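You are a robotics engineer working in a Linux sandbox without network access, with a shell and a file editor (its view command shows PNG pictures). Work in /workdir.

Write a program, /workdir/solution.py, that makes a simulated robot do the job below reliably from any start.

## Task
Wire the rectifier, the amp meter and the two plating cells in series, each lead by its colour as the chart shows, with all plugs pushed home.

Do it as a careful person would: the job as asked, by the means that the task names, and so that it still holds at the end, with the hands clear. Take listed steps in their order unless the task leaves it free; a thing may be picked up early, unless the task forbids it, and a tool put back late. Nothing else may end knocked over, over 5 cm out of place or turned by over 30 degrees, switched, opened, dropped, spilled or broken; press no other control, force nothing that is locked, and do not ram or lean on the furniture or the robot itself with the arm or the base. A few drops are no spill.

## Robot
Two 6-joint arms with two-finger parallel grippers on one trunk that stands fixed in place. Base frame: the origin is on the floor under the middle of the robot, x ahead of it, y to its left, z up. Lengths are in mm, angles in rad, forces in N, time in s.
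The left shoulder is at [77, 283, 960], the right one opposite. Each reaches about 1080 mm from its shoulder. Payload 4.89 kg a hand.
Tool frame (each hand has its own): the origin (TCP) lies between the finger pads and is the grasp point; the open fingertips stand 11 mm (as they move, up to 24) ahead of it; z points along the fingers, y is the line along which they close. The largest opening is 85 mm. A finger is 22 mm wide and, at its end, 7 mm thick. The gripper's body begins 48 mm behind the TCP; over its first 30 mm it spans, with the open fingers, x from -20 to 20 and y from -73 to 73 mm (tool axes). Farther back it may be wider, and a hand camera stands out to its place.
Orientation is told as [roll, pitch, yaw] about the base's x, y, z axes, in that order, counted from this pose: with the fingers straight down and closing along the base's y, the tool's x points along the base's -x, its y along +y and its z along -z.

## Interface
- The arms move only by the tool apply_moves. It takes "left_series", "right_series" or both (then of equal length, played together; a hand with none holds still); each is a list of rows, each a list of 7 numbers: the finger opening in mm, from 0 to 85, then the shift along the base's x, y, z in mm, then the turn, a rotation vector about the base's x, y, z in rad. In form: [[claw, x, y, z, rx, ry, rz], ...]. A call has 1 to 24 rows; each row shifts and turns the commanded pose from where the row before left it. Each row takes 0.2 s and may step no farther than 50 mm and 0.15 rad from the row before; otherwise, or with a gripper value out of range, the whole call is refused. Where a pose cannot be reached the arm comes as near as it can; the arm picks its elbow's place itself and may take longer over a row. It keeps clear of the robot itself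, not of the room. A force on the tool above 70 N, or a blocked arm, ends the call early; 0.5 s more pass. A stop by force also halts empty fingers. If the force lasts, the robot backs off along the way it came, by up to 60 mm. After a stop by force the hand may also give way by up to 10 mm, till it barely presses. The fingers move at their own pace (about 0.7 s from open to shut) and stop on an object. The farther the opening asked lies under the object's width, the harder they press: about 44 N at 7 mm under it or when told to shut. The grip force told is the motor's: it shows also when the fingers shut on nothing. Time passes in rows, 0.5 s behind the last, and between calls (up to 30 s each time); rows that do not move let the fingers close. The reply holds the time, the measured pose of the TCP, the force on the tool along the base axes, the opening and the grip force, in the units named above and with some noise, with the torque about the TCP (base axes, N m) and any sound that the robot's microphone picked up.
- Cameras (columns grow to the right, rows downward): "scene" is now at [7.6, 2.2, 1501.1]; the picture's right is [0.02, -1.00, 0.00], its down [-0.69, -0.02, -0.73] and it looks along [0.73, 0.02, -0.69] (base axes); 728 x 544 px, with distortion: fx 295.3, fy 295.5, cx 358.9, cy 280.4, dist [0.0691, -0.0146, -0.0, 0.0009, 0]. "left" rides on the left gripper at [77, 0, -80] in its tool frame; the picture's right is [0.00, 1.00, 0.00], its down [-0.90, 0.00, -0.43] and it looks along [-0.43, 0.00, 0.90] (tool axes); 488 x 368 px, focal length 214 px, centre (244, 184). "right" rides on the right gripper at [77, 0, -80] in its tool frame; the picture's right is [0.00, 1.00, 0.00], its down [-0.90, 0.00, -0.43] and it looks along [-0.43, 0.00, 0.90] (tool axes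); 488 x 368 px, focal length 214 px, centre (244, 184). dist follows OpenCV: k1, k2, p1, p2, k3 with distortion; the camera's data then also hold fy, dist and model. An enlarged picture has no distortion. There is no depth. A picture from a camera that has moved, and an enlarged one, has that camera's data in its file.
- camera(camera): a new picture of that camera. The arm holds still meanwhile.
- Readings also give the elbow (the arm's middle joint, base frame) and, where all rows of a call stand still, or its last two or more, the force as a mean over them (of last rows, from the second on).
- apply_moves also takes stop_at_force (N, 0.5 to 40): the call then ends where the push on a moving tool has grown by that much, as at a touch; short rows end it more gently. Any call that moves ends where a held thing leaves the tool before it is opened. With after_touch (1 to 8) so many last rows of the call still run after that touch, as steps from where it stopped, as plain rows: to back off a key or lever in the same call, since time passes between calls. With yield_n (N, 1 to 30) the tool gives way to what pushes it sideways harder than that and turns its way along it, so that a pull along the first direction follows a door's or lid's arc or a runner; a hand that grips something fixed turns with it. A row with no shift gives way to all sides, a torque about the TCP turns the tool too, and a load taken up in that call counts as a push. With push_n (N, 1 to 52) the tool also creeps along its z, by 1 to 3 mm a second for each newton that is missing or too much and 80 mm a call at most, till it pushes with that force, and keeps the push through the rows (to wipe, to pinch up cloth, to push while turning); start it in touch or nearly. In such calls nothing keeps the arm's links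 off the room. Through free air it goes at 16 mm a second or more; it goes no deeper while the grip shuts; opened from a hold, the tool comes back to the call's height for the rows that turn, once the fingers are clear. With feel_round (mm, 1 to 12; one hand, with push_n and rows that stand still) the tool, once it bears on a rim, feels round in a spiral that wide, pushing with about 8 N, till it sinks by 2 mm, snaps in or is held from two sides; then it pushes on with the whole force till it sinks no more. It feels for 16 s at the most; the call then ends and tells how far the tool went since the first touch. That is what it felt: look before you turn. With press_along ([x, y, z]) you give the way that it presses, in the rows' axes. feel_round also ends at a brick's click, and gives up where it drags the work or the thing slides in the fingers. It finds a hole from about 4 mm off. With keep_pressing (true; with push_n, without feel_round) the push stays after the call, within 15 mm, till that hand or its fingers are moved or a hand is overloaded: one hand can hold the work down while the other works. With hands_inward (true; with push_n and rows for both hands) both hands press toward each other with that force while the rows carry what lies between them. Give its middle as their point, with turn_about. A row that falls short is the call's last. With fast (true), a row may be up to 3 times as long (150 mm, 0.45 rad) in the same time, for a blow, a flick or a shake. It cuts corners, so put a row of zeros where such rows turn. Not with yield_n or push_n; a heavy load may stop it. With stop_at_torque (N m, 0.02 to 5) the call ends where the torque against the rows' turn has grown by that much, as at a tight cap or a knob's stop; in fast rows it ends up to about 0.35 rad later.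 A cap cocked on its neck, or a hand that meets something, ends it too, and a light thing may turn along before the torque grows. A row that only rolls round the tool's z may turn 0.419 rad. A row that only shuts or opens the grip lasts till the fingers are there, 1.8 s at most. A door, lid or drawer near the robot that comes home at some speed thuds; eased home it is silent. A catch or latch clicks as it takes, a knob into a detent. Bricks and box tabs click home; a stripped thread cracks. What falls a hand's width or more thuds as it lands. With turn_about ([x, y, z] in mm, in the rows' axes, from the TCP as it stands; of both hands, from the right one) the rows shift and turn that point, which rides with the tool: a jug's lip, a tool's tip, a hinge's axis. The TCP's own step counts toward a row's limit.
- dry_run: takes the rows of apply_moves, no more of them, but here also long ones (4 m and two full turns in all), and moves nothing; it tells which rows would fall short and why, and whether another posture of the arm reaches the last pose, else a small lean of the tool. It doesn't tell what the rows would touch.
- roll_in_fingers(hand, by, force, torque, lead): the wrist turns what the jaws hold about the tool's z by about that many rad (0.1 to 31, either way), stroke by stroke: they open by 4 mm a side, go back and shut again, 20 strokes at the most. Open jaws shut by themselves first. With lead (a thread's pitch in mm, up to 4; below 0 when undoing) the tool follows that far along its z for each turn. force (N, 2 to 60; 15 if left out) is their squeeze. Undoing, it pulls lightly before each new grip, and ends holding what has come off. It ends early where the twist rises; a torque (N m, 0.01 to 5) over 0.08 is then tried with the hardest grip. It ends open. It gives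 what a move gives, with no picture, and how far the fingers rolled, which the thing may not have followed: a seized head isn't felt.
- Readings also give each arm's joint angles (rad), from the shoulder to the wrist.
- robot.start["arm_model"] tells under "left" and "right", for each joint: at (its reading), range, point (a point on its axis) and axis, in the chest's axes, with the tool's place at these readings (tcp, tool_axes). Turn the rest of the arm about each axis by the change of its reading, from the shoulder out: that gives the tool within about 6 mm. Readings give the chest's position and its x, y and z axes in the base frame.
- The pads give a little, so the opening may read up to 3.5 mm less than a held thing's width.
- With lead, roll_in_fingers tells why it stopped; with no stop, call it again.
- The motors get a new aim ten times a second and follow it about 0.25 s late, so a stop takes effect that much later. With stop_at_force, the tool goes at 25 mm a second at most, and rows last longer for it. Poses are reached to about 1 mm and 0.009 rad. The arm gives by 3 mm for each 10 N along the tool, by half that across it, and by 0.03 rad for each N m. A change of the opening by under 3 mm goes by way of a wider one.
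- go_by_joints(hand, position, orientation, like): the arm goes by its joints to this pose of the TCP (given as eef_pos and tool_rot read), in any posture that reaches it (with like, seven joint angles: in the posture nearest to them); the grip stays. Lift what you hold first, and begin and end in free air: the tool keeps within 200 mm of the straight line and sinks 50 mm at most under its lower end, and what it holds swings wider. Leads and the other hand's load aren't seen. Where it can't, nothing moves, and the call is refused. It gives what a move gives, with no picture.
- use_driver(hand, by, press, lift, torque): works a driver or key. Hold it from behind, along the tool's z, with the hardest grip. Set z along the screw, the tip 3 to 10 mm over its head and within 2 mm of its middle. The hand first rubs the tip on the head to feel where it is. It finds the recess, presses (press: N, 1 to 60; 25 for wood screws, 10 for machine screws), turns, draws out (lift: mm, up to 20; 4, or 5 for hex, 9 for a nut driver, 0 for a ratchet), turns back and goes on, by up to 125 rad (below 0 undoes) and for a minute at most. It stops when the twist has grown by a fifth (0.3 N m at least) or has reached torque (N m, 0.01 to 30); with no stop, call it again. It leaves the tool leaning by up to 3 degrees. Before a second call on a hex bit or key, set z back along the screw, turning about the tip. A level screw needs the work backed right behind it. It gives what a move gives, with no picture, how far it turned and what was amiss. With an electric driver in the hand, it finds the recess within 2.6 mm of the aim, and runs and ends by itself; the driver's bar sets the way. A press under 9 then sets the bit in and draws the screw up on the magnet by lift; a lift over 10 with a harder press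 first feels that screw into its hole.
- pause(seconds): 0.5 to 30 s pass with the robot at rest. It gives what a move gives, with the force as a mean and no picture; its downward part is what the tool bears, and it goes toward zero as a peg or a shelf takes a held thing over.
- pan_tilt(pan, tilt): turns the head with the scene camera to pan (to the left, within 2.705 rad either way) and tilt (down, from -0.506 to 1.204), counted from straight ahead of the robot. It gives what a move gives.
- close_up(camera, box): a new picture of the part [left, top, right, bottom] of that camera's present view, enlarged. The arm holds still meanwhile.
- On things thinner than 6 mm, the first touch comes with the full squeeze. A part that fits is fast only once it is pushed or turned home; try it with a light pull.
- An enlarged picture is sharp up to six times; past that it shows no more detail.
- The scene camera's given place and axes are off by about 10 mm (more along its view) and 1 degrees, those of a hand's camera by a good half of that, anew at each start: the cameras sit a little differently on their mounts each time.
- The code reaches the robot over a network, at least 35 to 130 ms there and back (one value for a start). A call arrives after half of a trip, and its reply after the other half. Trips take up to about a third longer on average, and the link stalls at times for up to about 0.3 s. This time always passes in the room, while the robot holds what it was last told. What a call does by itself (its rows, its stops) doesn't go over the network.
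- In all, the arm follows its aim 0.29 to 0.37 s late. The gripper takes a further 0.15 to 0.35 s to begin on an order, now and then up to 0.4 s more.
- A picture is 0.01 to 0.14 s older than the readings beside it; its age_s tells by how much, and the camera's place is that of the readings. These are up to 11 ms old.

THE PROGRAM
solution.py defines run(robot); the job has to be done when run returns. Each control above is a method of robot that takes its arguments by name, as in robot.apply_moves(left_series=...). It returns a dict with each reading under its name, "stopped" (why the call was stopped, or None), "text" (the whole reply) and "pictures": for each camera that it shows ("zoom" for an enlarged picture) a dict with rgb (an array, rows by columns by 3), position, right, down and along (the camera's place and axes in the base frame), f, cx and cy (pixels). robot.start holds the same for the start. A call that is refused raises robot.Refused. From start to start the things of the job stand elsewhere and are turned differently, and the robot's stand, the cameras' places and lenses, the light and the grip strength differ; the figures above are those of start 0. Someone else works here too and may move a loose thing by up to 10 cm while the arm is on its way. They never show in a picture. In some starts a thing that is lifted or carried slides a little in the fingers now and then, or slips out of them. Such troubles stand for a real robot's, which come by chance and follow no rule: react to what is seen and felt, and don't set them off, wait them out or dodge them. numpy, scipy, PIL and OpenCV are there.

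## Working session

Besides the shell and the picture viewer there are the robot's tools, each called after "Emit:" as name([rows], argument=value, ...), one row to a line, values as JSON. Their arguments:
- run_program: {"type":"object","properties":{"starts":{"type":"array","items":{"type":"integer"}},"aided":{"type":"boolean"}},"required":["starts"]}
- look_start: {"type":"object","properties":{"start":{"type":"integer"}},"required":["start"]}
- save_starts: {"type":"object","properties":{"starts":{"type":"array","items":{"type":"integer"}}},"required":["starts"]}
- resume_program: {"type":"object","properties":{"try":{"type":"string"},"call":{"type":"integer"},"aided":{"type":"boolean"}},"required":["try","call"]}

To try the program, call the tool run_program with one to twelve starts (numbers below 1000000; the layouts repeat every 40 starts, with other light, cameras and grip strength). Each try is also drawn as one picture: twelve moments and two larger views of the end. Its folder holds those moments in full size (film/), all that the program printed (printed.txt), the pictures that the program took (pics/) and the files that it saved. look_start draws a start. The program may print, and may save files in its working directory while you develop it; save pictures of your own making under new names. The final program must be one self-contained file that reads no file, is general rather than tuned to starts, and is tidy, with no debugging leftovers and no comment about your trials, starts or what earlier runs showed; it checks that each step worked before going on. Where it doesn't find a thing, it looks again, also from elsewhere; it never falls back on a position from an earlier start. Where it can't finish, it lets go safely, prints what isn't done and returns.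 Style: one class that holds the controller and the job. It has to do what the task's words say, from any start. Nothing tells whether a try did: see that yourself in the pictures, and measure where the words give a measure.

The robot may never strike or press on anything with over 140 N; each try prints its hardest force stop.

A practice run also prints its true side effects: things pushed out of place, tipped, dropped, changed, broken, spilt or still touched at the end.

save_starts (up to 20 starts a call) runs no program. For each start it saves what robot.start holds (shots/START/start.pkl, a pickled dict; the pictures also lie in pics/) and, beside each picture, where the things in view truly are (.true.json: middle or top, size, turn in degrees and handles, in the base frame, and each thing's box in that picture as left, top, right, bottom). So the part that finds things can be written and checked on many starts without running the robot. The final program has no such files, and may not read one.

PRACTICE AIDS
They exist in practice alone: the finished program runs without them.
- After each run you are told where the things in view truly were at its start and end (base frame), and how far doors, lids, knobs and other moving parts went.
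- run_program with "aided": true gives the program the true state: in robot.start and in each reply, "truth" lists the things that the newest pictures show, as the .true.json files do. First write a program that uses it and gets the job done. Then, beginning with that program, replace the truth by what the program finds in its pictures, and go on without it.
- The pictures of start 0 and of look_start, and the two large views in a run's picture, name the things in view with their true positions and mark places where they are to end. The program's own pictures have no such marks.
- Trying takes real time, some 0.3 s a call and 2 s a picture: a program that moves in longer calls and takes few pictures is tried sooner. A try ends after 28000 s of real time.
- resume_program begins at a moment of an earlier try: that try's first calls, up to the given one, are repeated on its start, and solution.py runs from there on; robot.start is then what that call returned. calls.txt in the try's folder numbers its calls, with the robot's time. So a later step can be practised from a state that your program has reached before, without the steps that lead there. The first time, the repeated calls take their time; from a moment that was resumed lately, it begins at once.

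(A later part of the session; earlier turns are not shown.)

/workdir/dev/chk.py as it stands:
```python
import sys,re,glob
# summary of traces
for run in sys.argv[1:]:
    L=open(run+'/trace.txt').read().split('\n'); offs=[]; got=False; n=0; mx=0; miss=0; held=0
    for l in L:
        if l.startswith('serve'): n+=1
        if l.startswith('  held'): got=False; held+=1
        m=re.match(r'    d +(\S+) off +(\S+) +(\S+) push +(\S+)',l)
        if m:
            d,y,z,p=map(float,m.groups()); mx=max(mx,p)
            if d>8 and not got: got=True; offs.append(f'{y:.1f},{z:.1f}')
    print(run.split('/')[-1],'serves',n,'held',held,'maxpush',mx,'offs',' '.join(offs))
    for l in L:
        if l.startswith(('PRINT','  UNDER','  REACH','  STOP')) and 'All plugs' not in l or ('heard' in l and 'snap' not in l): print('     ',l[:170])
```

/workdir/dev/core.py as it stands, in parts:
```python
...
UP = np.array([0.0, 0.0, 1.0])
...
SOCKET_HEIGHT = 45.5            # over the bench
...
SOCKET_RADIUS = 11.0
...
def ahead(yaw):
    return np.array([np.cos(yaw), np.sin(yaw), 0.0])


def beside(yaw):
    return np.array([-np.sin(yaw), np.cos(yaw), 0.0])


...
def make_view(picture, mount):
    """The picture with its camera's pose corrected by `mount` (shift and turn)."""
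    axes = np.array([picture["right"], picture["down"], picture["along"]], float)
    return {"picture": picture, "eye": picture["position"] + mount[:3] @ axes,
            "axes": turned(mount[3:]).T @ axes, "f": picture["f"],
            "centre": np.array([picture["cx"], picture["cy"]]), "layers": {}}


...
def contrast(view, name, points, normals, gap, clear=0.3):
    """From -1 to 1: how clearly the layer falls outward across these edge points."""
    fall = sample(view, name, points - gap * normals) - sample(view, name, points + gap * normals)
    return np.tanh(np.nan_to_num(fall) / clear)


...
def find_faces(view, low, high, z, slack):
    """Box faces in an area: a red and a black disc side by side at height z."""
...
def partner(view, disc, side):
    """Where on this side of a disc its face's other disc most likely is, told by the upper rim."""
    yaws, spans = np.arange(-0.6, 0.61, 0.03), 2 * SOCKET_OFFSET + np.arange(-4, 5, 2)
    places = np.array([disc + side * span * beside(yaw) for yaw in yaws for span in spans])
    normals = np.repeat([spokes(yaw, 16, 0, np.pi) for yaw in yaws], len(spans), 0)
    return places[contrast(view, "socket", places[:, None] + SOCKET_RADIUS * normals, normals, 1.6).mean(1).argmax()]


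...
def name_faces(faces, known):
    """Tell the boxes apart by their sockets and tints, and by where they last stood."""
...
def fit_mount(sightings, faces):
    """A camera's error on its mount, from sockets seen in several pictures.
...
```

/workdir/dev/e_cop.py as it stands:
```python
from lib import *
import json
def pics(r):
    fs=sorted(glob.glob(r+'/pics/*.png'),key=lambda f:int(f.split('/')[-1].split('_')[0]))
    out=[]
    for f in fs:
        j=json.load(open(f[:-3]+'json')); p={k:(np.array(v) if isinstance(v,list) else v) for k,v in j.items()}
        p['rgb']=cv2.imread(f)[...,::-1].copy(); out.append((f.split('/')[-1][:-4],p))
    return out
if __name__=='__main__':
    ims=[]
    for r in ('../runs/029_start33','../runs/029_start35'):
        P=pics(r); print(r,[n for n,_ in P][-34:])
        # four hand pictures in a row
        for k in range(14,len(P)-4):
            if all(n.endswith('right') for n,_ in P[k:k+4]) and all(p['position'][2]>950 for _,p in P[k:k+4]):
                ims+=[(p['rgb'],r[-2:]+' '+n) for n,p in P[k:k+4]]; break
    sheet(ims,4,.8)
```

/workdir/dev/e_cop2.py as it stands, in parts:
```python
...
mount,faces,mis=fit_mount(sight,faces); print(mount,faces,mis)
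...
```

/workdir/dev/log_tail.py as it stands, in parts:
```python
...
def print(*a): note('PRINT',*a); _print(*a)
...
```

```bash
cd /workdir && sed -n 900,1425p dev/core.py
```

```text
    def course(self, socket):
        return hanging_course(self.faces[socket[0]], socket[1], self.place_of(self.other_end(socket)))

    def hanging(self, but):
        """Points under the leads that hang from their sockets, but for one colour."""
        return [point for socket in self.gaps if self.colours[socket] != but for point in self.course(socket)]

    def see_plugs(self, camera, view, colour, low, high):
        boxes, seated = self.blocks(camera)
        boxes = [(middle, axes, half + (9, 12, 0)) for middle, axes, half in boxes]
        fingers = finger_blocks(*self.pose(camera), self.opening[camera]) if camera in PARK else []
        covers = [block_outline(view, block) for block in boxes + seated + fingers]
        return find_plugs(view, colour, low, high, self.bench[camera], covers, 8)

    def unplugged(self, colour):
        return [socket for socket in CHART[colour] if socket not in self.gaps]

    def find_boxes(self):
        """Find the four boxes from the head, and share them out between the hands."""
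        for pan, tilt in ((0.0, 0.72), (0.25, 0.62), (-0.25, 0.62), (0.0, 0.55)):
            self.turn_head(pan, tilt)
            middle = 850 * ahead(pan)[:2]
            for reach in ((230, 520), (330, 750)):
                low, high = middle - reach, middle + reach
                self.faces.update(self.see_faces("scene", self.overview(low, high), low, high, 5))
                if len(self.faces) == len(BOXES):
                    row = sorted(self.faces, key=lambda name: -self.faces[name]["middle"][1])
                    self.hands = dict(zip(row, ("left", "left", "right", "right")))
                    return
        raise RuntimeError("not found: " + ", ".join(name for name in BOXES if name not in self.faces))

    def calibrate_hand(self, hand):
        """Measure how the hand's camera sits, and the bench's height, on its boxes' sockets."""
        names = [name for name in self.hands if self.hands[name] == hand]
        for _ in range(3):
            sightings = []
            for back, height, yaw, tilt in ((130, 200, 0, 0.55), (115, 180, 0.6, 0.65), (55, 190, 0, 0.2),
                                            (115, 180, -0.6, 0.65), (130, 170, 0, 0.9)):
                middle = np.mean([self.faces[name]["middle"] for name in names], 0)
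                self.travel(hand, middle - back * ahead(yaw) + (height - SOCKET_HEIGHT) * UP,
                            tool_axes(yaw, tilt))
                view = self.look(hand)
                seen = self.see_faces(hand, view, middle[:2] - (170, 300), middle[:2] + (170, 300), 8)
                seen = {name: seen[name] for name in names if name in seen}
                sightings += [(view["picture"], name, face["pixels"]) for name, face in seen.items()]
                self.faces.update(seen)
            if len(sightings) < 6:
                continue
            _, faces, misfit = fit_mount(sightings, self.faces)
            good = [sighting for sighting, off in zip(sightings, misfit) if off < 1.0]
            if len(good) >= max(6, 0.85 * len(sightings)) and len({id(seen[0]) for seen in good}) >= 4:
                self.mounts[hand], faces, _ = fit_mount(good, faces)
                self.faces.update(faces)
                self.bench[hand] = next(iter(faces.values()))["middle"][2] - SOCKET_HEIGHT
                return
        raise RuntimeError("the %s hand's camera could not be calibrated" % hand)

    def calibrate_head(self):
        """Measure how the head's camera sits, on the sockets that the hands have measured."""
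        self.bench["scene"] = (self.bench["left"] + self.bench["right"]) / 2
        view = self.overview(*self.work_area(330, 60, 220))
        seen = self.see_faces("scene", view, *self.work_area(130, 130, 170), 5)
        if len(seen) >= 2:
            self.mounts["scene"] = fit_head_mount(view, seen, self.faces)

    def survey(self):
        """From the head: where the boxes stand now, and which plugs still lie on the bench."""
        for hand in PARK:
            self.park(hand)
        self.lying = []
        for front, sides, least in ((330, 220, 0.73), (400, 330, 0.78)):
            low, high = self.work_area(front, 60, sides)
            view = self.overview(low, high)
            for name, face in self.see_faces("scene", view, *self.work_area(130, 130, 170), 4).items():
                if face["quality"] > 0.8 and np.linalg.norm(face["middle"] - self.faces[name]["middle"]) > 8:
                    self.faces[name] = face
            for colour in filter(self.unplugged, CHART):
                self.note_plugs(self.see_plugs("scene", view, colour, low, high), least)
            if len(self.lying) + len(self.gaps) == len(self.colours):
                return

    def note_plugs(self, plugs, least):
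        """Add these to the lying plugs, as far as they are clear, new, and their lead still lacks one."""
        for plug in plugs:
            known = [lying["centre"] for lying in self.lying if lying["colour"] == plug["colour"]]
            doubts = sum(distance_to([spot], plug["centre"]) < 20 for spot in self.refuted)
            if (plug["score"] > least + 0.08 * doubts and distance_to(known, plug["centre"]) > 15
                    and len(known) < len(self.unplugged(plug["colour"]))):
                self.lying.append(plug)

    def search(self):
        """Look for a missing plug with the hands: in its socket, then all over the bench before the boxes."""
        for name in {name for name, _ in self.open_sockets()}:
            self.inspect(self.take_turn(name), name)
        names = sorted(self.faces, key=lambda name: all((name, side) in self.gaps for side in (LEFT, RIGHT)))
        for back, yaw, least in ((110, 0, 0.65), (100, 0.7, 0.55), (100, -0.7, 0.55), (240, 0, 0.55)):
            for name in names:
                if self.lying or len(self.gaps) == len(self.colours):
                    return
                hand = self.take_turn(name)
                place = self.over_bench(hand, self.faces[name]["middle"] - back * ahead(0), CLEAR_HEIGHT)
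                self.travel(hand, place, tool_axes(yaw, 0))
                view = self.look(hand)
                for colour in filter(self.unplugged, CHART):
                    self.note_plugs(self.see_plugs(hand, view, colour, place - 170, place + 170), least)

    def see_box(self, hand, name):
        """Measure a box's face from in front of it."""
        for back, height in ((58, 130), (58, 130), (70, 150), (110, 185)):
            face = self.faces[name]
            place = face["middle"] - back * ahead(face["yaw"]) + (height - SOCKET_HEIGHT) * UP
            if self.holding(hand):
                self.carry(hand, np.append(self.pose(hand)[0][:2], place[2]))
                self.carry(hand, place, tool_axes(face["yaw"], GRASP_TILT))
            else:
                self.travel(hand, place + 45 * UP, tool_axes(face["yaw"], GRASP_TILT))
            seen = self.see_faces(hand, self.look(hand), face["middle"][:2] - 170, face["middle"][:2] + 170)
            if name in seen:
                self.faces[name] = seen[name]
                if np.linalg.norm(seen[name]["middle"] - face["middle"]) < 25:
                    return seen[name]
        raise RuntimeError("the %s's sockets were not seen" % name)

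    def inspect(self, hand, name):
        """See which of a box's sockets hold their plugs, and how far these stand out.
        A plug that should be there but is not seen home is looked at from either side too."""
        face = self.see_box(hand, name)
        middle, yaw = face["middle"], face["yaw"]
        sockets = [(name, side) for side in (LEFT, RIGHT)]
        expected = [socket for socket in sockets if socket in self.gaps or socket in self.pressed]
        gaps = dict.fromkeys(sockets, np.inf)
        for back, left in ((20, 0), (20, 60), (20, -60), (70, 0)):
            place = middle - back * ahead(yaw) + left * beside(yaw)
            self.travel(hand, self.over_bench(hand, place, CLEAR_HEIGHT), tool_axes(yaw, 0.1))
            view = self.look(hand, [middle + x * ahead(yaw) + y * beside(yaw) for x in (-65, 20) for y in (-55, 55)])
            seen = fit_face(view, socket_place(face, LEFT), socket_place(face, RIGHT))
            seen = seen if seen["quality"] > 0.6 else face
            for socket in sockets:
                gap = seated_gap(view, self.colours[socket], socket_place(seen, socket[1]), seen["yaw"])
                gaps[socket] = min(gaps[socket], gap)
            if all(gaps[socket] <= SEATED_GAP for socket in expected):
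                break
        for socket, gap in gaps.items():
            self.gaps.pop(socket, None)
            if gap < np.inf:
                self.gaps[socket] = gap
            if gap > SEATED_GAP:
                self.pressed.discard(socket)

    def see_held(self, hand, name, colour):
        """The held plug's middle and axes in the tool's frame, seen against the bench and the box's middle."""
        face = self.faces[name]
        along, across = ahead(face["yaw"]), beside(face["yaw"])
        self.carry(hand, face["middle"] - 90 * along + 41 * UP)
        place, axes = self.pose(hand)
        view = self.look(hand, [place + axes @ GRASP_REACH + x * along + y * across + x / 3 * UP
                                for x in (-30, 40) for y in (-20, 20)])
        centre, plug, fits = fit_held(view, colour, (place, axes), self.state[hand + "_finger_gap"])
        if fits.mean() < 0.6:
            raise RuntimeError("the plug was not seen in the fingers")
        return (centre - place) @ axes, axes.T @ plug

    # ------------------------------------------------------------ handling a plug

    def grasp_for(self, camera, plug, tried):
        boxes, seated = self.blocks(camera)
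        others = [block for other in self.lying if np.linalg.norm(other["centre"] - plug["centre"]) > 10
                  for block in plug_blocks(other)]
        return plan_grasp(plug, boxes + seated, others, tried)

    def find_again(self, hand, view, plug, reach):
        """The plug as a hand's view shows it, near where it was last seen; None if it is not there."""
        seen = self.see_plugs(hand, view, plug["colour"], plug["centre"] - reach, plug["centre"] + reach)
        return max((other for other in seen if other["score"] > 0.53), default=None,
                   key=lambda other: other["score"] - np.linalg.norm(other["centre"] - plug["centre"]) / 150)

    def hover(self, hand, socket, plug):
        """Bring the open hand over a plug and measure it, and its neighbours, from there."""
        self.rise(hand)
        self.opening[hand] = GRASP_OPENING
        for _ in range(4):
            grasp = self.grasp_for(hand, plug, self.tried[socket])
            if grasp["room"] < -6:
                self.refuted.append(plug["centre"])
                self.draw_out(hand, socket)
                raise RuntimeError("there was no room for the hand at the plug")
            self.travel(hand, grasp["place"] + 70 * UP, grasp["axes"])
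            view = self.look(hand)
            last, plug = plug, self.find_again(hand, view, plug, 70)
            if plug is None:
                self.refuted.append(last["centre"])
                raise RuntimeError("the plug is not where it was seen")
            if alike(plug, last, 12):
                break
        for other in self.lying:
            if np.linalg.norm(other["centre"] - plug["centre"]) < 55:
                seen = settle_plug(view, other["colour"], other["centre"], self.bench[hand])
                other.update(seen if seen["score"] > 0.7 else {})
        return plug

    def reach_in(self, hand, socket, plug, grasp):
        """Bring the open fingers down to just over a grasp.  Near a hanging lead they come shut and
        from the side, so that it does not get between them.  Gives the way back out."""
        hanging, aside = self.hanging(self.colours[socket]), np.zeros(3)
        self.among_leads.add(hand)
        if overhang(hanging, grasp["place"], plug) < -8:
            self.opening[hand] = grasp["opening"]
            heights = [25 * UP]
        else:
            aside = way_out(grasp, plug, hanging, sum(self.blocks(hand), []), self.place_of(socket) - grasp["place"])
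            self.grip(hand, 0)
            heights = [aside + 65 * UP, aside + 14 * UP, 14 * UP]
        if not all(self.move(hand, grasp["place"] + height, grasp["axes"], CARRY_GUARD) for height in heights):
            raise RuntimeError("the fingers met something over the plug")
        if self.opening[hand] == 0:
            self.grip(hand, grasp["opening"])
        return aside

    def close_on(self, hand, grasp):
        """Lower the open fingers round the plug, and shut them."""
        landing = grasp["place"] - grasp["slide"]
        self.opening[hand] = grasp["opening"]
        self.move(hand, landing + 14 * UP, grasp["axes"], 8)
        self.move(hand, landing, guard=6)
        if self.state["stopped"] or self.load(hand)[0, 2] > 2.5:
            if self.pose(hand)[0][2] > landing[2] + 6:
                raise RuntimeError("a finger came down on something beside the plug")
            self.play(hand, [self.row(hand, (0.8 + 0.4 * max(self.load(hand)[0, 2], 0)) * UP), self.row(hand)])
        if grasp["slide"].any() and not self.move(hand, self.pose(hand)[0] + grasp["slide"], guard=4):
            raise RuntimeError("the fingers did not get round the plug")
        self.grip(hand, 0)

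    def draw_out(self, hand, socket):
        """Bring the plug for this socket into the open: if its lead hangs from the next box,
        put the shut fingers into the loop and draw that away from the boxes."""
        other = self.other_end(socket)
        if other not in self.gaps or not self.is_short(socket):
            return
        yaw = self.faces[socket[0]]["yaw"]
        inside = 0.6 * self.place_of(socket) + 0.4 * self.place_of(other) - 62 * ahead(yaw)
        self.travel(hand, self.over_bench(hand, inside, 120), tool_axes(yaw, 0.1))
        self.grip(hand, 0)
        self.among_leads.add(hand)
        if self.move(hand, self.over_bench(hand, inside, 33), guard=SNAG_GUARD):
            for _ in range(10):
                if (self.move(hand, self.over_bench(hand, inside - 125 * ahead(yaw), 33), guard=CARRY_GUARD - 1)
                        or np.linalg.norm(self.load(hand)[0]) > SNAG_GUARD):
                    break
            self.move(hand, self.pose(hand)[0] + 70 * ahead(yaw), guard=SNAG_GUARD)
        self.withdraw(hand)

    def pick(self, hand, socket, plug):
        """Take a plug from the bench; False if the grasp only serves to lay it elsewhere."""
        self.lying = [other for other in self.lying if other is not plug]
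        last = self.hover(hand, socket, plug)
        grasp = self.grasp_for(hand, last, self.tried[socket])
        self.tried[socket][grasp["way"]] += 1
        aside = self.reach_in(hand, socket, last, grasp)
        plug = self.find_again(hand, self.look(hand), last, 40)
        if plug is None or not alike(plug, last, 18):
            raise RuntimeError("the plug has moved")
        if alike(plug, last, 8) and plug["score"] < last["score"] - 0.1:
            plug = last
        grasp = self.grasp_for(hand, plug, Counter({grasp["way"]: -9}))
        self.close_on(hand, grasp)
        if not grasp["width"] < self.state[hand + "_finger_gap"] < PLUG_DIAGONAL + 0.6:
            self.refuted.append(plug["centre"])
            raise RuntimeError("the fingers did not close on the plug alone")
        place, axes = self.pose(hand)
        self.lay_at = place + aside, axes
        if aside.any():
            self.carry(hand, place + aside + 3 * UP)
        self.carry(hand, place + aside + 40 * UP)
        self.lay_at = self.better_place(socket, plug, place, axes)
        self.tried[socket].clear()
        return grasp["fit"]

    def better_place(self, socket, plug, place, axes):
        """The tool's pose that lays a plug, gripped at `place` and `axes`, in the clear before its socket."""
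        yaw = self.faces[socket[0]]["yaw"]
        things = self.hanging(plug["colour"]) + [other["centre"] for other in self.lying]
        spot = min((self.place_of(socket) - back * ahead(yaw) + left * beside(yaw)
                    for back in (110, 90, 135, 160) for left in (0, -15, 15, -30, 30)),
                   key=lambda spot: nearness(things, spot))
        heading = tool_angles(axes)[0]
        turn = turned(UP * np.clip(wrap(yaw - plug_angles(plug["axes"])[0]),
                                   -WIDEST_YAW - heading, WIDEST_YAW - heading))
        return np.append(spot[:2], plug["centre"][2]) + turn @ (place - plug["centre"]), turn @ axes

    def lay_down(self, hand, place, axes):
        """Set the held plug on the bench and let go of it."""
        here = self.pose(hand)[0]
        height = max(here[2], place[2] + 60)
        self.move(hand, np.append(here[:2], height), guard=CARRY_GUARD)
        self.move(hand, np.append(place[:2], height), axes, CARRY_GUARD)
        self.move(hand, np.append(self.pose(hand)[0][:2], place[2] + 1), guard=4)

    def let_go(self, hand):
        if self.holding(hand) and self.lay_at:
            self.lay_down(hand, *self.lay_at)
        self.lay_at = None
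        if self.opening[hand] == 0:
            self.grip(hand, self.state[hand + "_finger_gap"] + 10)
        self.rise(hand)

    def push_home(self, hand, socket, aim, tip):
        """Push the held plug in at `aim`, giving way to what bends it, until it is home.
        `tip` is the pin's end in the tool's frame.  False if the pin met the face."""
        self.call("pause", seconds=0.5)
        rest, start = self.load(hand), self.pose(hand)[0]
        along = axis = ahead(self.faces[socket[0]]["yaw"])
        since_snap, push, shift, turn = 0, 0.0, np.zeros(3), np.zeros(3)
        for _ in range(60):
            step = (2.5 if push < 3 else 1.5) * along
            self.play(hand, [self.row(hand, step + shift, turn), self.row(hand), self.row(hand)])
            since_snap += since_snap > 0 or "snap" in self.state["text"]
            place, axes = self.pose(hand)
            force, torque = self.load(hand) - rest
            along = turned(turn) @ along
            off, pin = place + axes @ tip - aim, axes @ tip - 8 * along
            push, depth = -force @ along, off @ axis
            sideways, bending = force + push * along, torque - np.cross(pin, force)
            missed = push > 6 and depth < 6
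            if (missed or since_snap > 2 or push > (HOME_PUSH if since_snap else HARDEST_PUSH)
                    or not self.holding(hand, 8) or np.linalg.norm(place - start) > 65):
                break
            bending -= along * (bending @ along)
            turn = np.clip(beyond_play(bending, 40) / 8000, -0.03, 0.03) * (depth > 5)
            shift = np.clip(beyond_play(sideways, 1.0) / 8, -1, 1) - np.cross(turn, pin)
            if depth < -2 and push < 2:
                shift = np.clip(depth * axis - off, -1.5, 1.5)
        if since_snap:
            self.pressed.add(socket)
        self.ease_off(hand, rest)
        return not missed

    def ease_off(self, hand, rest):
        """Take the strain out of the arm, so that nothing jumps when the fingers open."""
        for _ in range(6):
            force = self.load(hand)[0] - rest[0]
            if np.linalg.norm(force) < 2.5:
                return
            self.play(hand, [self.row(hand, np.clip(force / 6, -4, 4)), self.row(hand), self.row(hand)])

    def insert(self, hand, socket):
        """Put the held plug into its socket."""
        name, side = socket
        for left, up in ((0, 0), (0, 2), (0, -2), (2, 0), (-2, 0)):
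            face = self.see_box(hand, name)
            centre, plug = self.see_held(hand, name, self.colours[socket])
            yaw, pitch, _ = plug_angles(tool_axes(0, GRASP_TILT) @ plug)
            if not -0.35 < pitch < 0.25 or centre[0] > 7:
                raise RuntimeError("the plug sits askew in the fingers")
            axes = tool_axes(face["yaw"] - yaw, GRASP_TILT - pitch)
            tip = centre + PLUG_TIP * plug[:, 0]
            aim = socket_place(face, side) + left * beside(face["yaw"]) + up * UP
            before = aim - 7 * ahead(face["yaw"]) - axes @ tip
            self.carry(hand, before - 8 * ahead(face["yaw"]), axes)
            self.carry(hand, before, axes)
            if self.push_home(hand, socket, aim, tip):
                self.lay_at = None
                return
            self.carry(hand, before - 12 * ahead(face["yaw"]), axes)
        raise RuntimeError("the pin did not find the socket")

    def press_in(self, hand, socket):
        """Grip a plug that stands out of its socket and push it home."""
        plug, face = self.seated_plug(socket), self.faces[socket[0]]
        axes = tool_axes(face["yaw"], GRASP_TILT)
        place = plug["centre"] - 5 * ahead(face["yaw"]) - 3 * UP - axes @ GRASP_REACH
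        self.rise(hand)
        self.opening[hand] = GRASP_OPENING
        self.travel(hand, place + 25 * UP, axes)
        self.among_leads.add(hand)
        if not self.move(hand, place, guard=5):
            raise RuntimeError("the fingers did not get round the plug")
        self.grip(hand, 0)
        if not self.holding(hand, 8):
            raise RuntimeError("the fingers did not close on the plug")
        tip = (plug["centre"] + PLUG_TIP * ahead(face["yaw"]) - place) @ axes
        if self.push_home(hand, socket, socket_place(face, socket[1]), tip):
            self.pressed.add(socket)

    # ------------------------------------------------------------ the whole job

    def open_sockets(self):
        return [socket for socket in self.colours if not (socket in self.gaps and socket in self.pressed)]

    def place_of(self, socket):
        return socket_place(self.faces[socket[0]], socket[1])

    def other_end(self, socket):
        return next(end for end in CHART[self.colours[socket]] if end != socket)

    def is_short(self, socket):
        """Whether this socket's lead only has to reach the next box."""
        return np.linalg.norm(self.place_of(self.other_end(socket)) - self.place_of(socket)) < 250

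    def pairs(self, colour):
        """Which of a lead's lying plugs goes to which of its empty sockets."""
        sockets = sorted(self.unplugged(colour), key=lambda socket: self.place_of(socket)[1])
        plugs = sorted((plug for plug in self.lying if plug["colour"] == colour),
                       key=lambda plug: plug["centre"][1])
        if len(plugs) == len(sockets):
            return list(zip(sockets, plugs))
        return [(min(sockets, key=lambda socket: abs(self.place_of(socket)[1] - plug["centre"][1])), plug)
                for plug in plugs]

    def awkwardness(self, socket, plug):
        """How ill it suits to take this plug next.  A begun short lead is finished first, and no lead should
        come to hang over a plug that has yet to be picked up.  A free end needs room to swing out, so the
        work goes from the middle of the row outward."""
        colour, place, other = plug["colour"], self.place_of(socket), self.other_end(socket)
        cost = (self.grasp_for("scene", plug, self.tried[socket])["cost"] + 12 * self.failures[socket]
                + np.linalg.norm(place - plug["centre"]) / 50)
        others = [lying["centre"] for lying in self.lying if lying["colour"] != colour]
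        middle = np.mean([face["middle"][1] for face in self.faces.values()])
        if not self.is_short(socket):
            return cost + 12 + 20 * sum(nearness(self.course(socket), centre) for centre in others)
        if other in self.gaps:
            return cost - 40
        course = np.vstack([self.course(socket), self.course(other)])
        cost += 20 * sum(nearness(course, centre) for centre in others)
        cost += abs((place[1] + self.place_of(other)[1]) / 2 - middle) / 20
        for free in self.lying:
            if free["colour"] == colour and free is not plug:
                toward = np.sign(self.place_of(other)[1] - place[1])
                aside = toward * (free["centre"][1] - place[1])
                swung = np.array([free["centre"][0] + 15, place[1] + toward * np.clip(65 + aside / 2, 70, 160), 0])
                cost += (20 * (aside < 30) + 6 * (place[0] - swung[0] < 60) + 5 * nearness(others, swung)
                         + sum(7 * nearness(self.hanging(colour), swung + (0, toward * far, 0)) for far in (0, 40)))
        return cost

    def next_plug(self):
        """The socket to serve next and the lying plug for it."""
        return min((pair for colour in CHART for pair in self.pairs(colour)),
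                   key=lambda pair: self.awkwardness(*pair))

    def take_turn(self, name):
        """The hand that serves this box, with the other one out of its way."""
        hand = self.hands[name]
        self.park("left" if hand == "right" else "right")
        return hand

    def serve(self, socket, plug):
        """Get a plug home in this socket: the given one, or the one that stands out of it."""
        hand = self.take_turn(socket[0])
        try:
            if plug is None:
                self.press_in(hand, socket)
            elif self.pick(hand, socket, plug):
                self.insert(hand, socket)
        except RuntimeError as trouble:
            print("%s lead at the %s: %s" % (self.colours[socket], socket[0], trouble))
        self.let_go(hand)
        self.inspect(hand, socket[0])
        self.failures[socket] += socket in self.open_sockets()

    def go_on(self):
        """Do the next piece of work."""
        standing_out = [socket for socket in self.open_sockets() if socket in self.gaps]
        if standing_out:
            self.serve(min(standing_out, key=self.failures.__getitem__), None)
            return
        self.survey()
        if not self.lying:
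            self.search()
        if self.lying:
            self.serve(*self.next_plug())
        elif len(self.gaps) < len(self.colours):
            self.misses += 1
            self.refuted.clear()
            for socket in self.open_sockets():
                self.draw_out(self.take_turn(socket[0]), socket)

    def wire(self):
        """Do the job; True once all plugs have been felt and seen to be home."""
        for hand in PARK:
            self.park(hand)
        self.find_boxes()
        for hand in PARK:
            self.calibrate_hand(hand)
            self.park(hand)
        self.calibrate_head()
        for _ in range(30):
            try:
                if self.open_sockets():
                    self.go_on()
                if not self.open_sockets():
                    for name in self.hands:
                        self.inspect(self.take_turn(name), name)
                    if not self.open_sockets():
                        return True
            except RuntimeError as trouble:
                print(trouble)
            if self.misses > 2:
                raise RuntimeError("a plug is nowhere to be seen")
        return False

    def run(self):
        done = False
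        try:
            done = self.wire()
        except Exception as trouble:    # whatever ends the job, the hands still have to let go
            print("Stopped:", trouble)
        for hand in PARK:
            try:
                self.let_go(hand)
                self.park(hand)
            except (RuntimeError, self.robot.Refused) as trouble:
                print("Not done: the %s hand is not clear (%s)." % (hand, trouble))
        for name, side in self.open_sockets():
            print("Not done: the %s plug is not home in the %s." % (self.colours[name, side], name))
        if done:
            print("All plugs are home.")
        elif not self.open_sockets():
            print("Not done: the plugs could not all be checked at the end.")


def run(robot):
    Wiring(robot).run()
```

```bash
cd /workdir && python3 - <<'EOF'
p='dev/core.py'
s=open(p).read()
old='''        """Measure a box's face from in front of it."""
        for back, height in ((58, 130), (58, 130), (70, 150), (110, 185)):
            face = self.faces[name]
            place = face["middle"] - back * ahead(face["yaw"]) + (height - SOCKET_HEIGHT) * UP
'''
new='''        """Measure a box's face from in front of it; if something hides it, from higher up and from either side."""
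        for back, left, height in ((58, 0, 130), (58, 0, 130), (70, 0, 150), (110, 0, 185),
                                   (70, 45, 140), (70, -45, 140)):
            face = self.faces[name]
            place = (face["middle"] - back * ahead(face["yaw"]) + left * beside(face["yaw"])
                     + (height - SOCKET_HEIGHT) * UP)
'''
assert s.count(old)==1
s=s.replace(old,new)
old='''    return places[contrast(view, "socket", places[:, None] + SOCKET_RADIUS * normals, normals, 1.6).mean(1).argmax()]
'''
new='''    rims = contrast(view, "socket", places[:, None] + SOCKET_RADIUS * normals, normals, 1.6)
    return places[rims.mean(1).argmax()]
'''
assert s.count(old)==1
s=s.replace(old,new)
open(p,'w').write(s)
EOF
cat dev/e_cop2.py; cat dev/lib.py | head -60; awk 'length>120' dev/core.py; cat runs/029_start35/printed.txt runs/029_start33/printed.txt
```

```text
from e_cop import *
r='../runs/029_start35'; P=pics(r)
R=[(n,p) for n,p in P if n.endswith('right')]
print([n for n,_ in R][:16])
sight=[];faces={}
for n,p in R[:6]:
    v=make_view(p,np.zeros(6))
    fs=name_faces(find_faces(v,np.array([700,-550]),np.array([1020,50]),785.5,8),{})
    for k in ('copper cell','nickel cell'):
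        if k in fs: sight.append((p,k,fs[k]['pixels'])); faces[k]=fs[k]
mount,faces,mis=fit_mount(sight,faces); print(mount,faces,mis)
z=faces['copper cell']['middle'][2]
ims=[]
for n,p in R:
    if int(n.split('_')[0]) not in (100,103,106,108): continue
    v=make_view(p,mount); f=faces['copper cell']
    grid=level_grid(f['middle'][:2]-60,f['middle'][:2]+60,z,2.5)
    score=np.zeros(grid.shape[:2],np.float32)
    for normal in spokes(0.0,16).astype(np.float32): score+=contrast(v,'socket',grid+SOCKET_RADIUS*normal,normal,2.8)/16
    print(n,[(grid[i].round(),round(float(score[i]),2),round(fit_disc(v,grid[i],0.)[1],2)) for i in peaks(score,7,.2,5)])
    g=fit_face(v,socket_place(f,LEFT)+(3,0,0),socket_place(f,RIGHT)+(3,0,0)); print('   ',{k:np.round(x,2) for k,x in g.items() if k!='pixels'})
    m=project(v,f['middle']).astype(int); c=p['rgb'][m[1]-35:m[1]+35,m[0]-50:m[0]+50]; ims.append((c,n))
    L=layer(v,'socket')[m[1]-35:m[1]+35,m[0]-50:m[0]+50]; ims.append((np.dstack([np.clip((L-L.min())/(L.max()-L.min())*255,0,255).astype(np.uint8)]*3),n))
sheet(ims,4,.8)
import pickle,cv2,numpy as np,sys,glob
sys.path.insert(0,'/workdir/dev')
from core import *
np.set_printoptions(precision=2,suppress=True,linewidth=200)
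def load(run):
    log=pickle.load(open(run+'/log.pkl','rb'))
    for e in log:
        if 'png' in e['pic']: e['pic']['rgb']=cv2.imdecode(e['pic'].pop('png'),1)
    return log
def view(e): return make_view(e['pic'],e.get('mount',np.zeros(6)))
def sheet(ims,nc,sc=1,out='/workdir/dev/g.png',size=(488,368)):
    W,H=int(size[0]*sc),int(size[1]*sc); o=[]
    for im,t in ims:
        k=min(W/im.shape[1],H/im.shape[0]); im=cv2.resize(im[...,::-1],None,fx=k,fy=k,interpolation=cv2.INTER_CUBIC if k>1 else cv2.INTER_AREA)
        c=np.zeros((H,W,3),np.uint8); c[:im.shape[0],:im.shape[1]]=im[:H,:W]; cv2.putText(c,str(t),(4,14),0,.5,(255,0,255),1); o.append(c)
    while len(o)%nc: o.append(o[0]*0)
    cv2.imwrite(out,np.vstack([np.hstack(o[k:k+nc]) for k in range(0,len(o),nc)]))
def tool(e):
    h=e['cam']; return np.array(e['st'][h+'_eef_pos']),Rotation.from_euler('xyz',e['st'][h+'_tool_rot']).as_matrix()@TOOL_DOWN
def draw(v,c,A,K=1,crop=None,im=None):
    im=cv2.resize(v['picture']['rgb'],None,fx=K,fy=K,interpolation=cv2.INTER_CUBIC) if im is None else im
    for p in project(v,outline(v,c,A,max(.6,2*pixel_size(v,c)/K))[0]): cv2.circle(im,tuple(((p*K-.5)*16).astype(int)),10,(0,255,0),-1,cv2.LINE_AA,4)
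    if crop:
        m=(project(v,c)*K).astype(int); im=cv2.getRectSubPix(im,(crop,crop),tuple(map(float,m)))
    return im
def tplug(e,col,near,yaw=None):
    ts=[t for t in e['st']['truth'] if t['name']==col+' plug']
    if not ts: return None
    t=min(ts,key=lambda t:np.linalg.norm(np.array(t['centre'])-near)); A=plug_axes(np.radians(t['yaw']+90) if yaw is None else yaw,np.radians(t['tilt']-90))
    return np.array(t['centre'])-2.5*A[:,0],A
the copper cell's sockets were not seen
All plugs are home.
the copper cell's sockets were not seen
All plugs are home.
```

```bash
cd /workdir/dev && cat > e_cop3.py <<'EOF'
from e_cop import *
import core, core_v5
r='../runs/029_start35'; P=pics(r)
R=[(n,p) for n,p in P if n.endswith('right')]
sight=[];faces={}
for n,p in R[:6]:
    v=make_view(p,np.zeros(6))
    fs=name_faces(find_faces(v,np.array([700,-550]),np.array([1020,50]),785.5,8),{})
    for k in ('copper cell','nickel cell'):
        if k in fs: sight.append((p,k,fs[k]['pixels'])); faces[k]=fs[k]
mount,faces,mis=fit_mount(sight,faces)
z=faces['copper cell']['middle'][2]; f=faces['copper cell']; print(f)
for n,p in R:
    if int(n.split('_')[0]) not in (100,103,106,108): continue
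    for M in (core_v5,core):
        v=M.make_view(p,mount)
        s=M.name_faces(M.find_faces(v,f['middle'][:2]-170,f['middle'][:2]+170,z,2.5),faces)
        g=s.get('copper cell')
        print(n,M.__name__,None if g is None else (g['middle'].round(1),round(g['yaw'],3),round(g['quality'],2)))
EOF
python3 e_cop3.py 2>&1 | tail -12; cd .. && python3 dev/chk.py 2>&1 | tail; python3 -m pyflakes dev/core.py 2>&1 | head
```

```text
{'middle': array([ 872.25, -167.65,  784.67]), 'yaw': np.float64(-0.00947073455267771)}
100_right core_v5 None
100_right core (array([ 874.8, -163.9,  784.7]), np.float64(-0.048), 0.87)
103_right core_v5 None
103_right core (array([ 874.5, -163.9,  784.7]), np.float64(-0.048), 0.87)
106_right core_v5 None
106_right core (array([ 874.9, -163.8,  784.7]), np.float64(-0.048), 0.86)
108_right core_v5 None
108_right core (array([ 875. , -163.9,  784.7]), np.float64(-0.05), 0.74)
python3.13: No module named pyflakes
```

```bash
cd /workdir && cp dev/core.py dev/core_v6.py && cp dev/core.py solution.py && python3 -c "import ast;ast.parse(open('solution.py').read())" && md5sum solution.py
```

```text
e13b5295e570bc1fae62f77fd7af7377  solution.py
```

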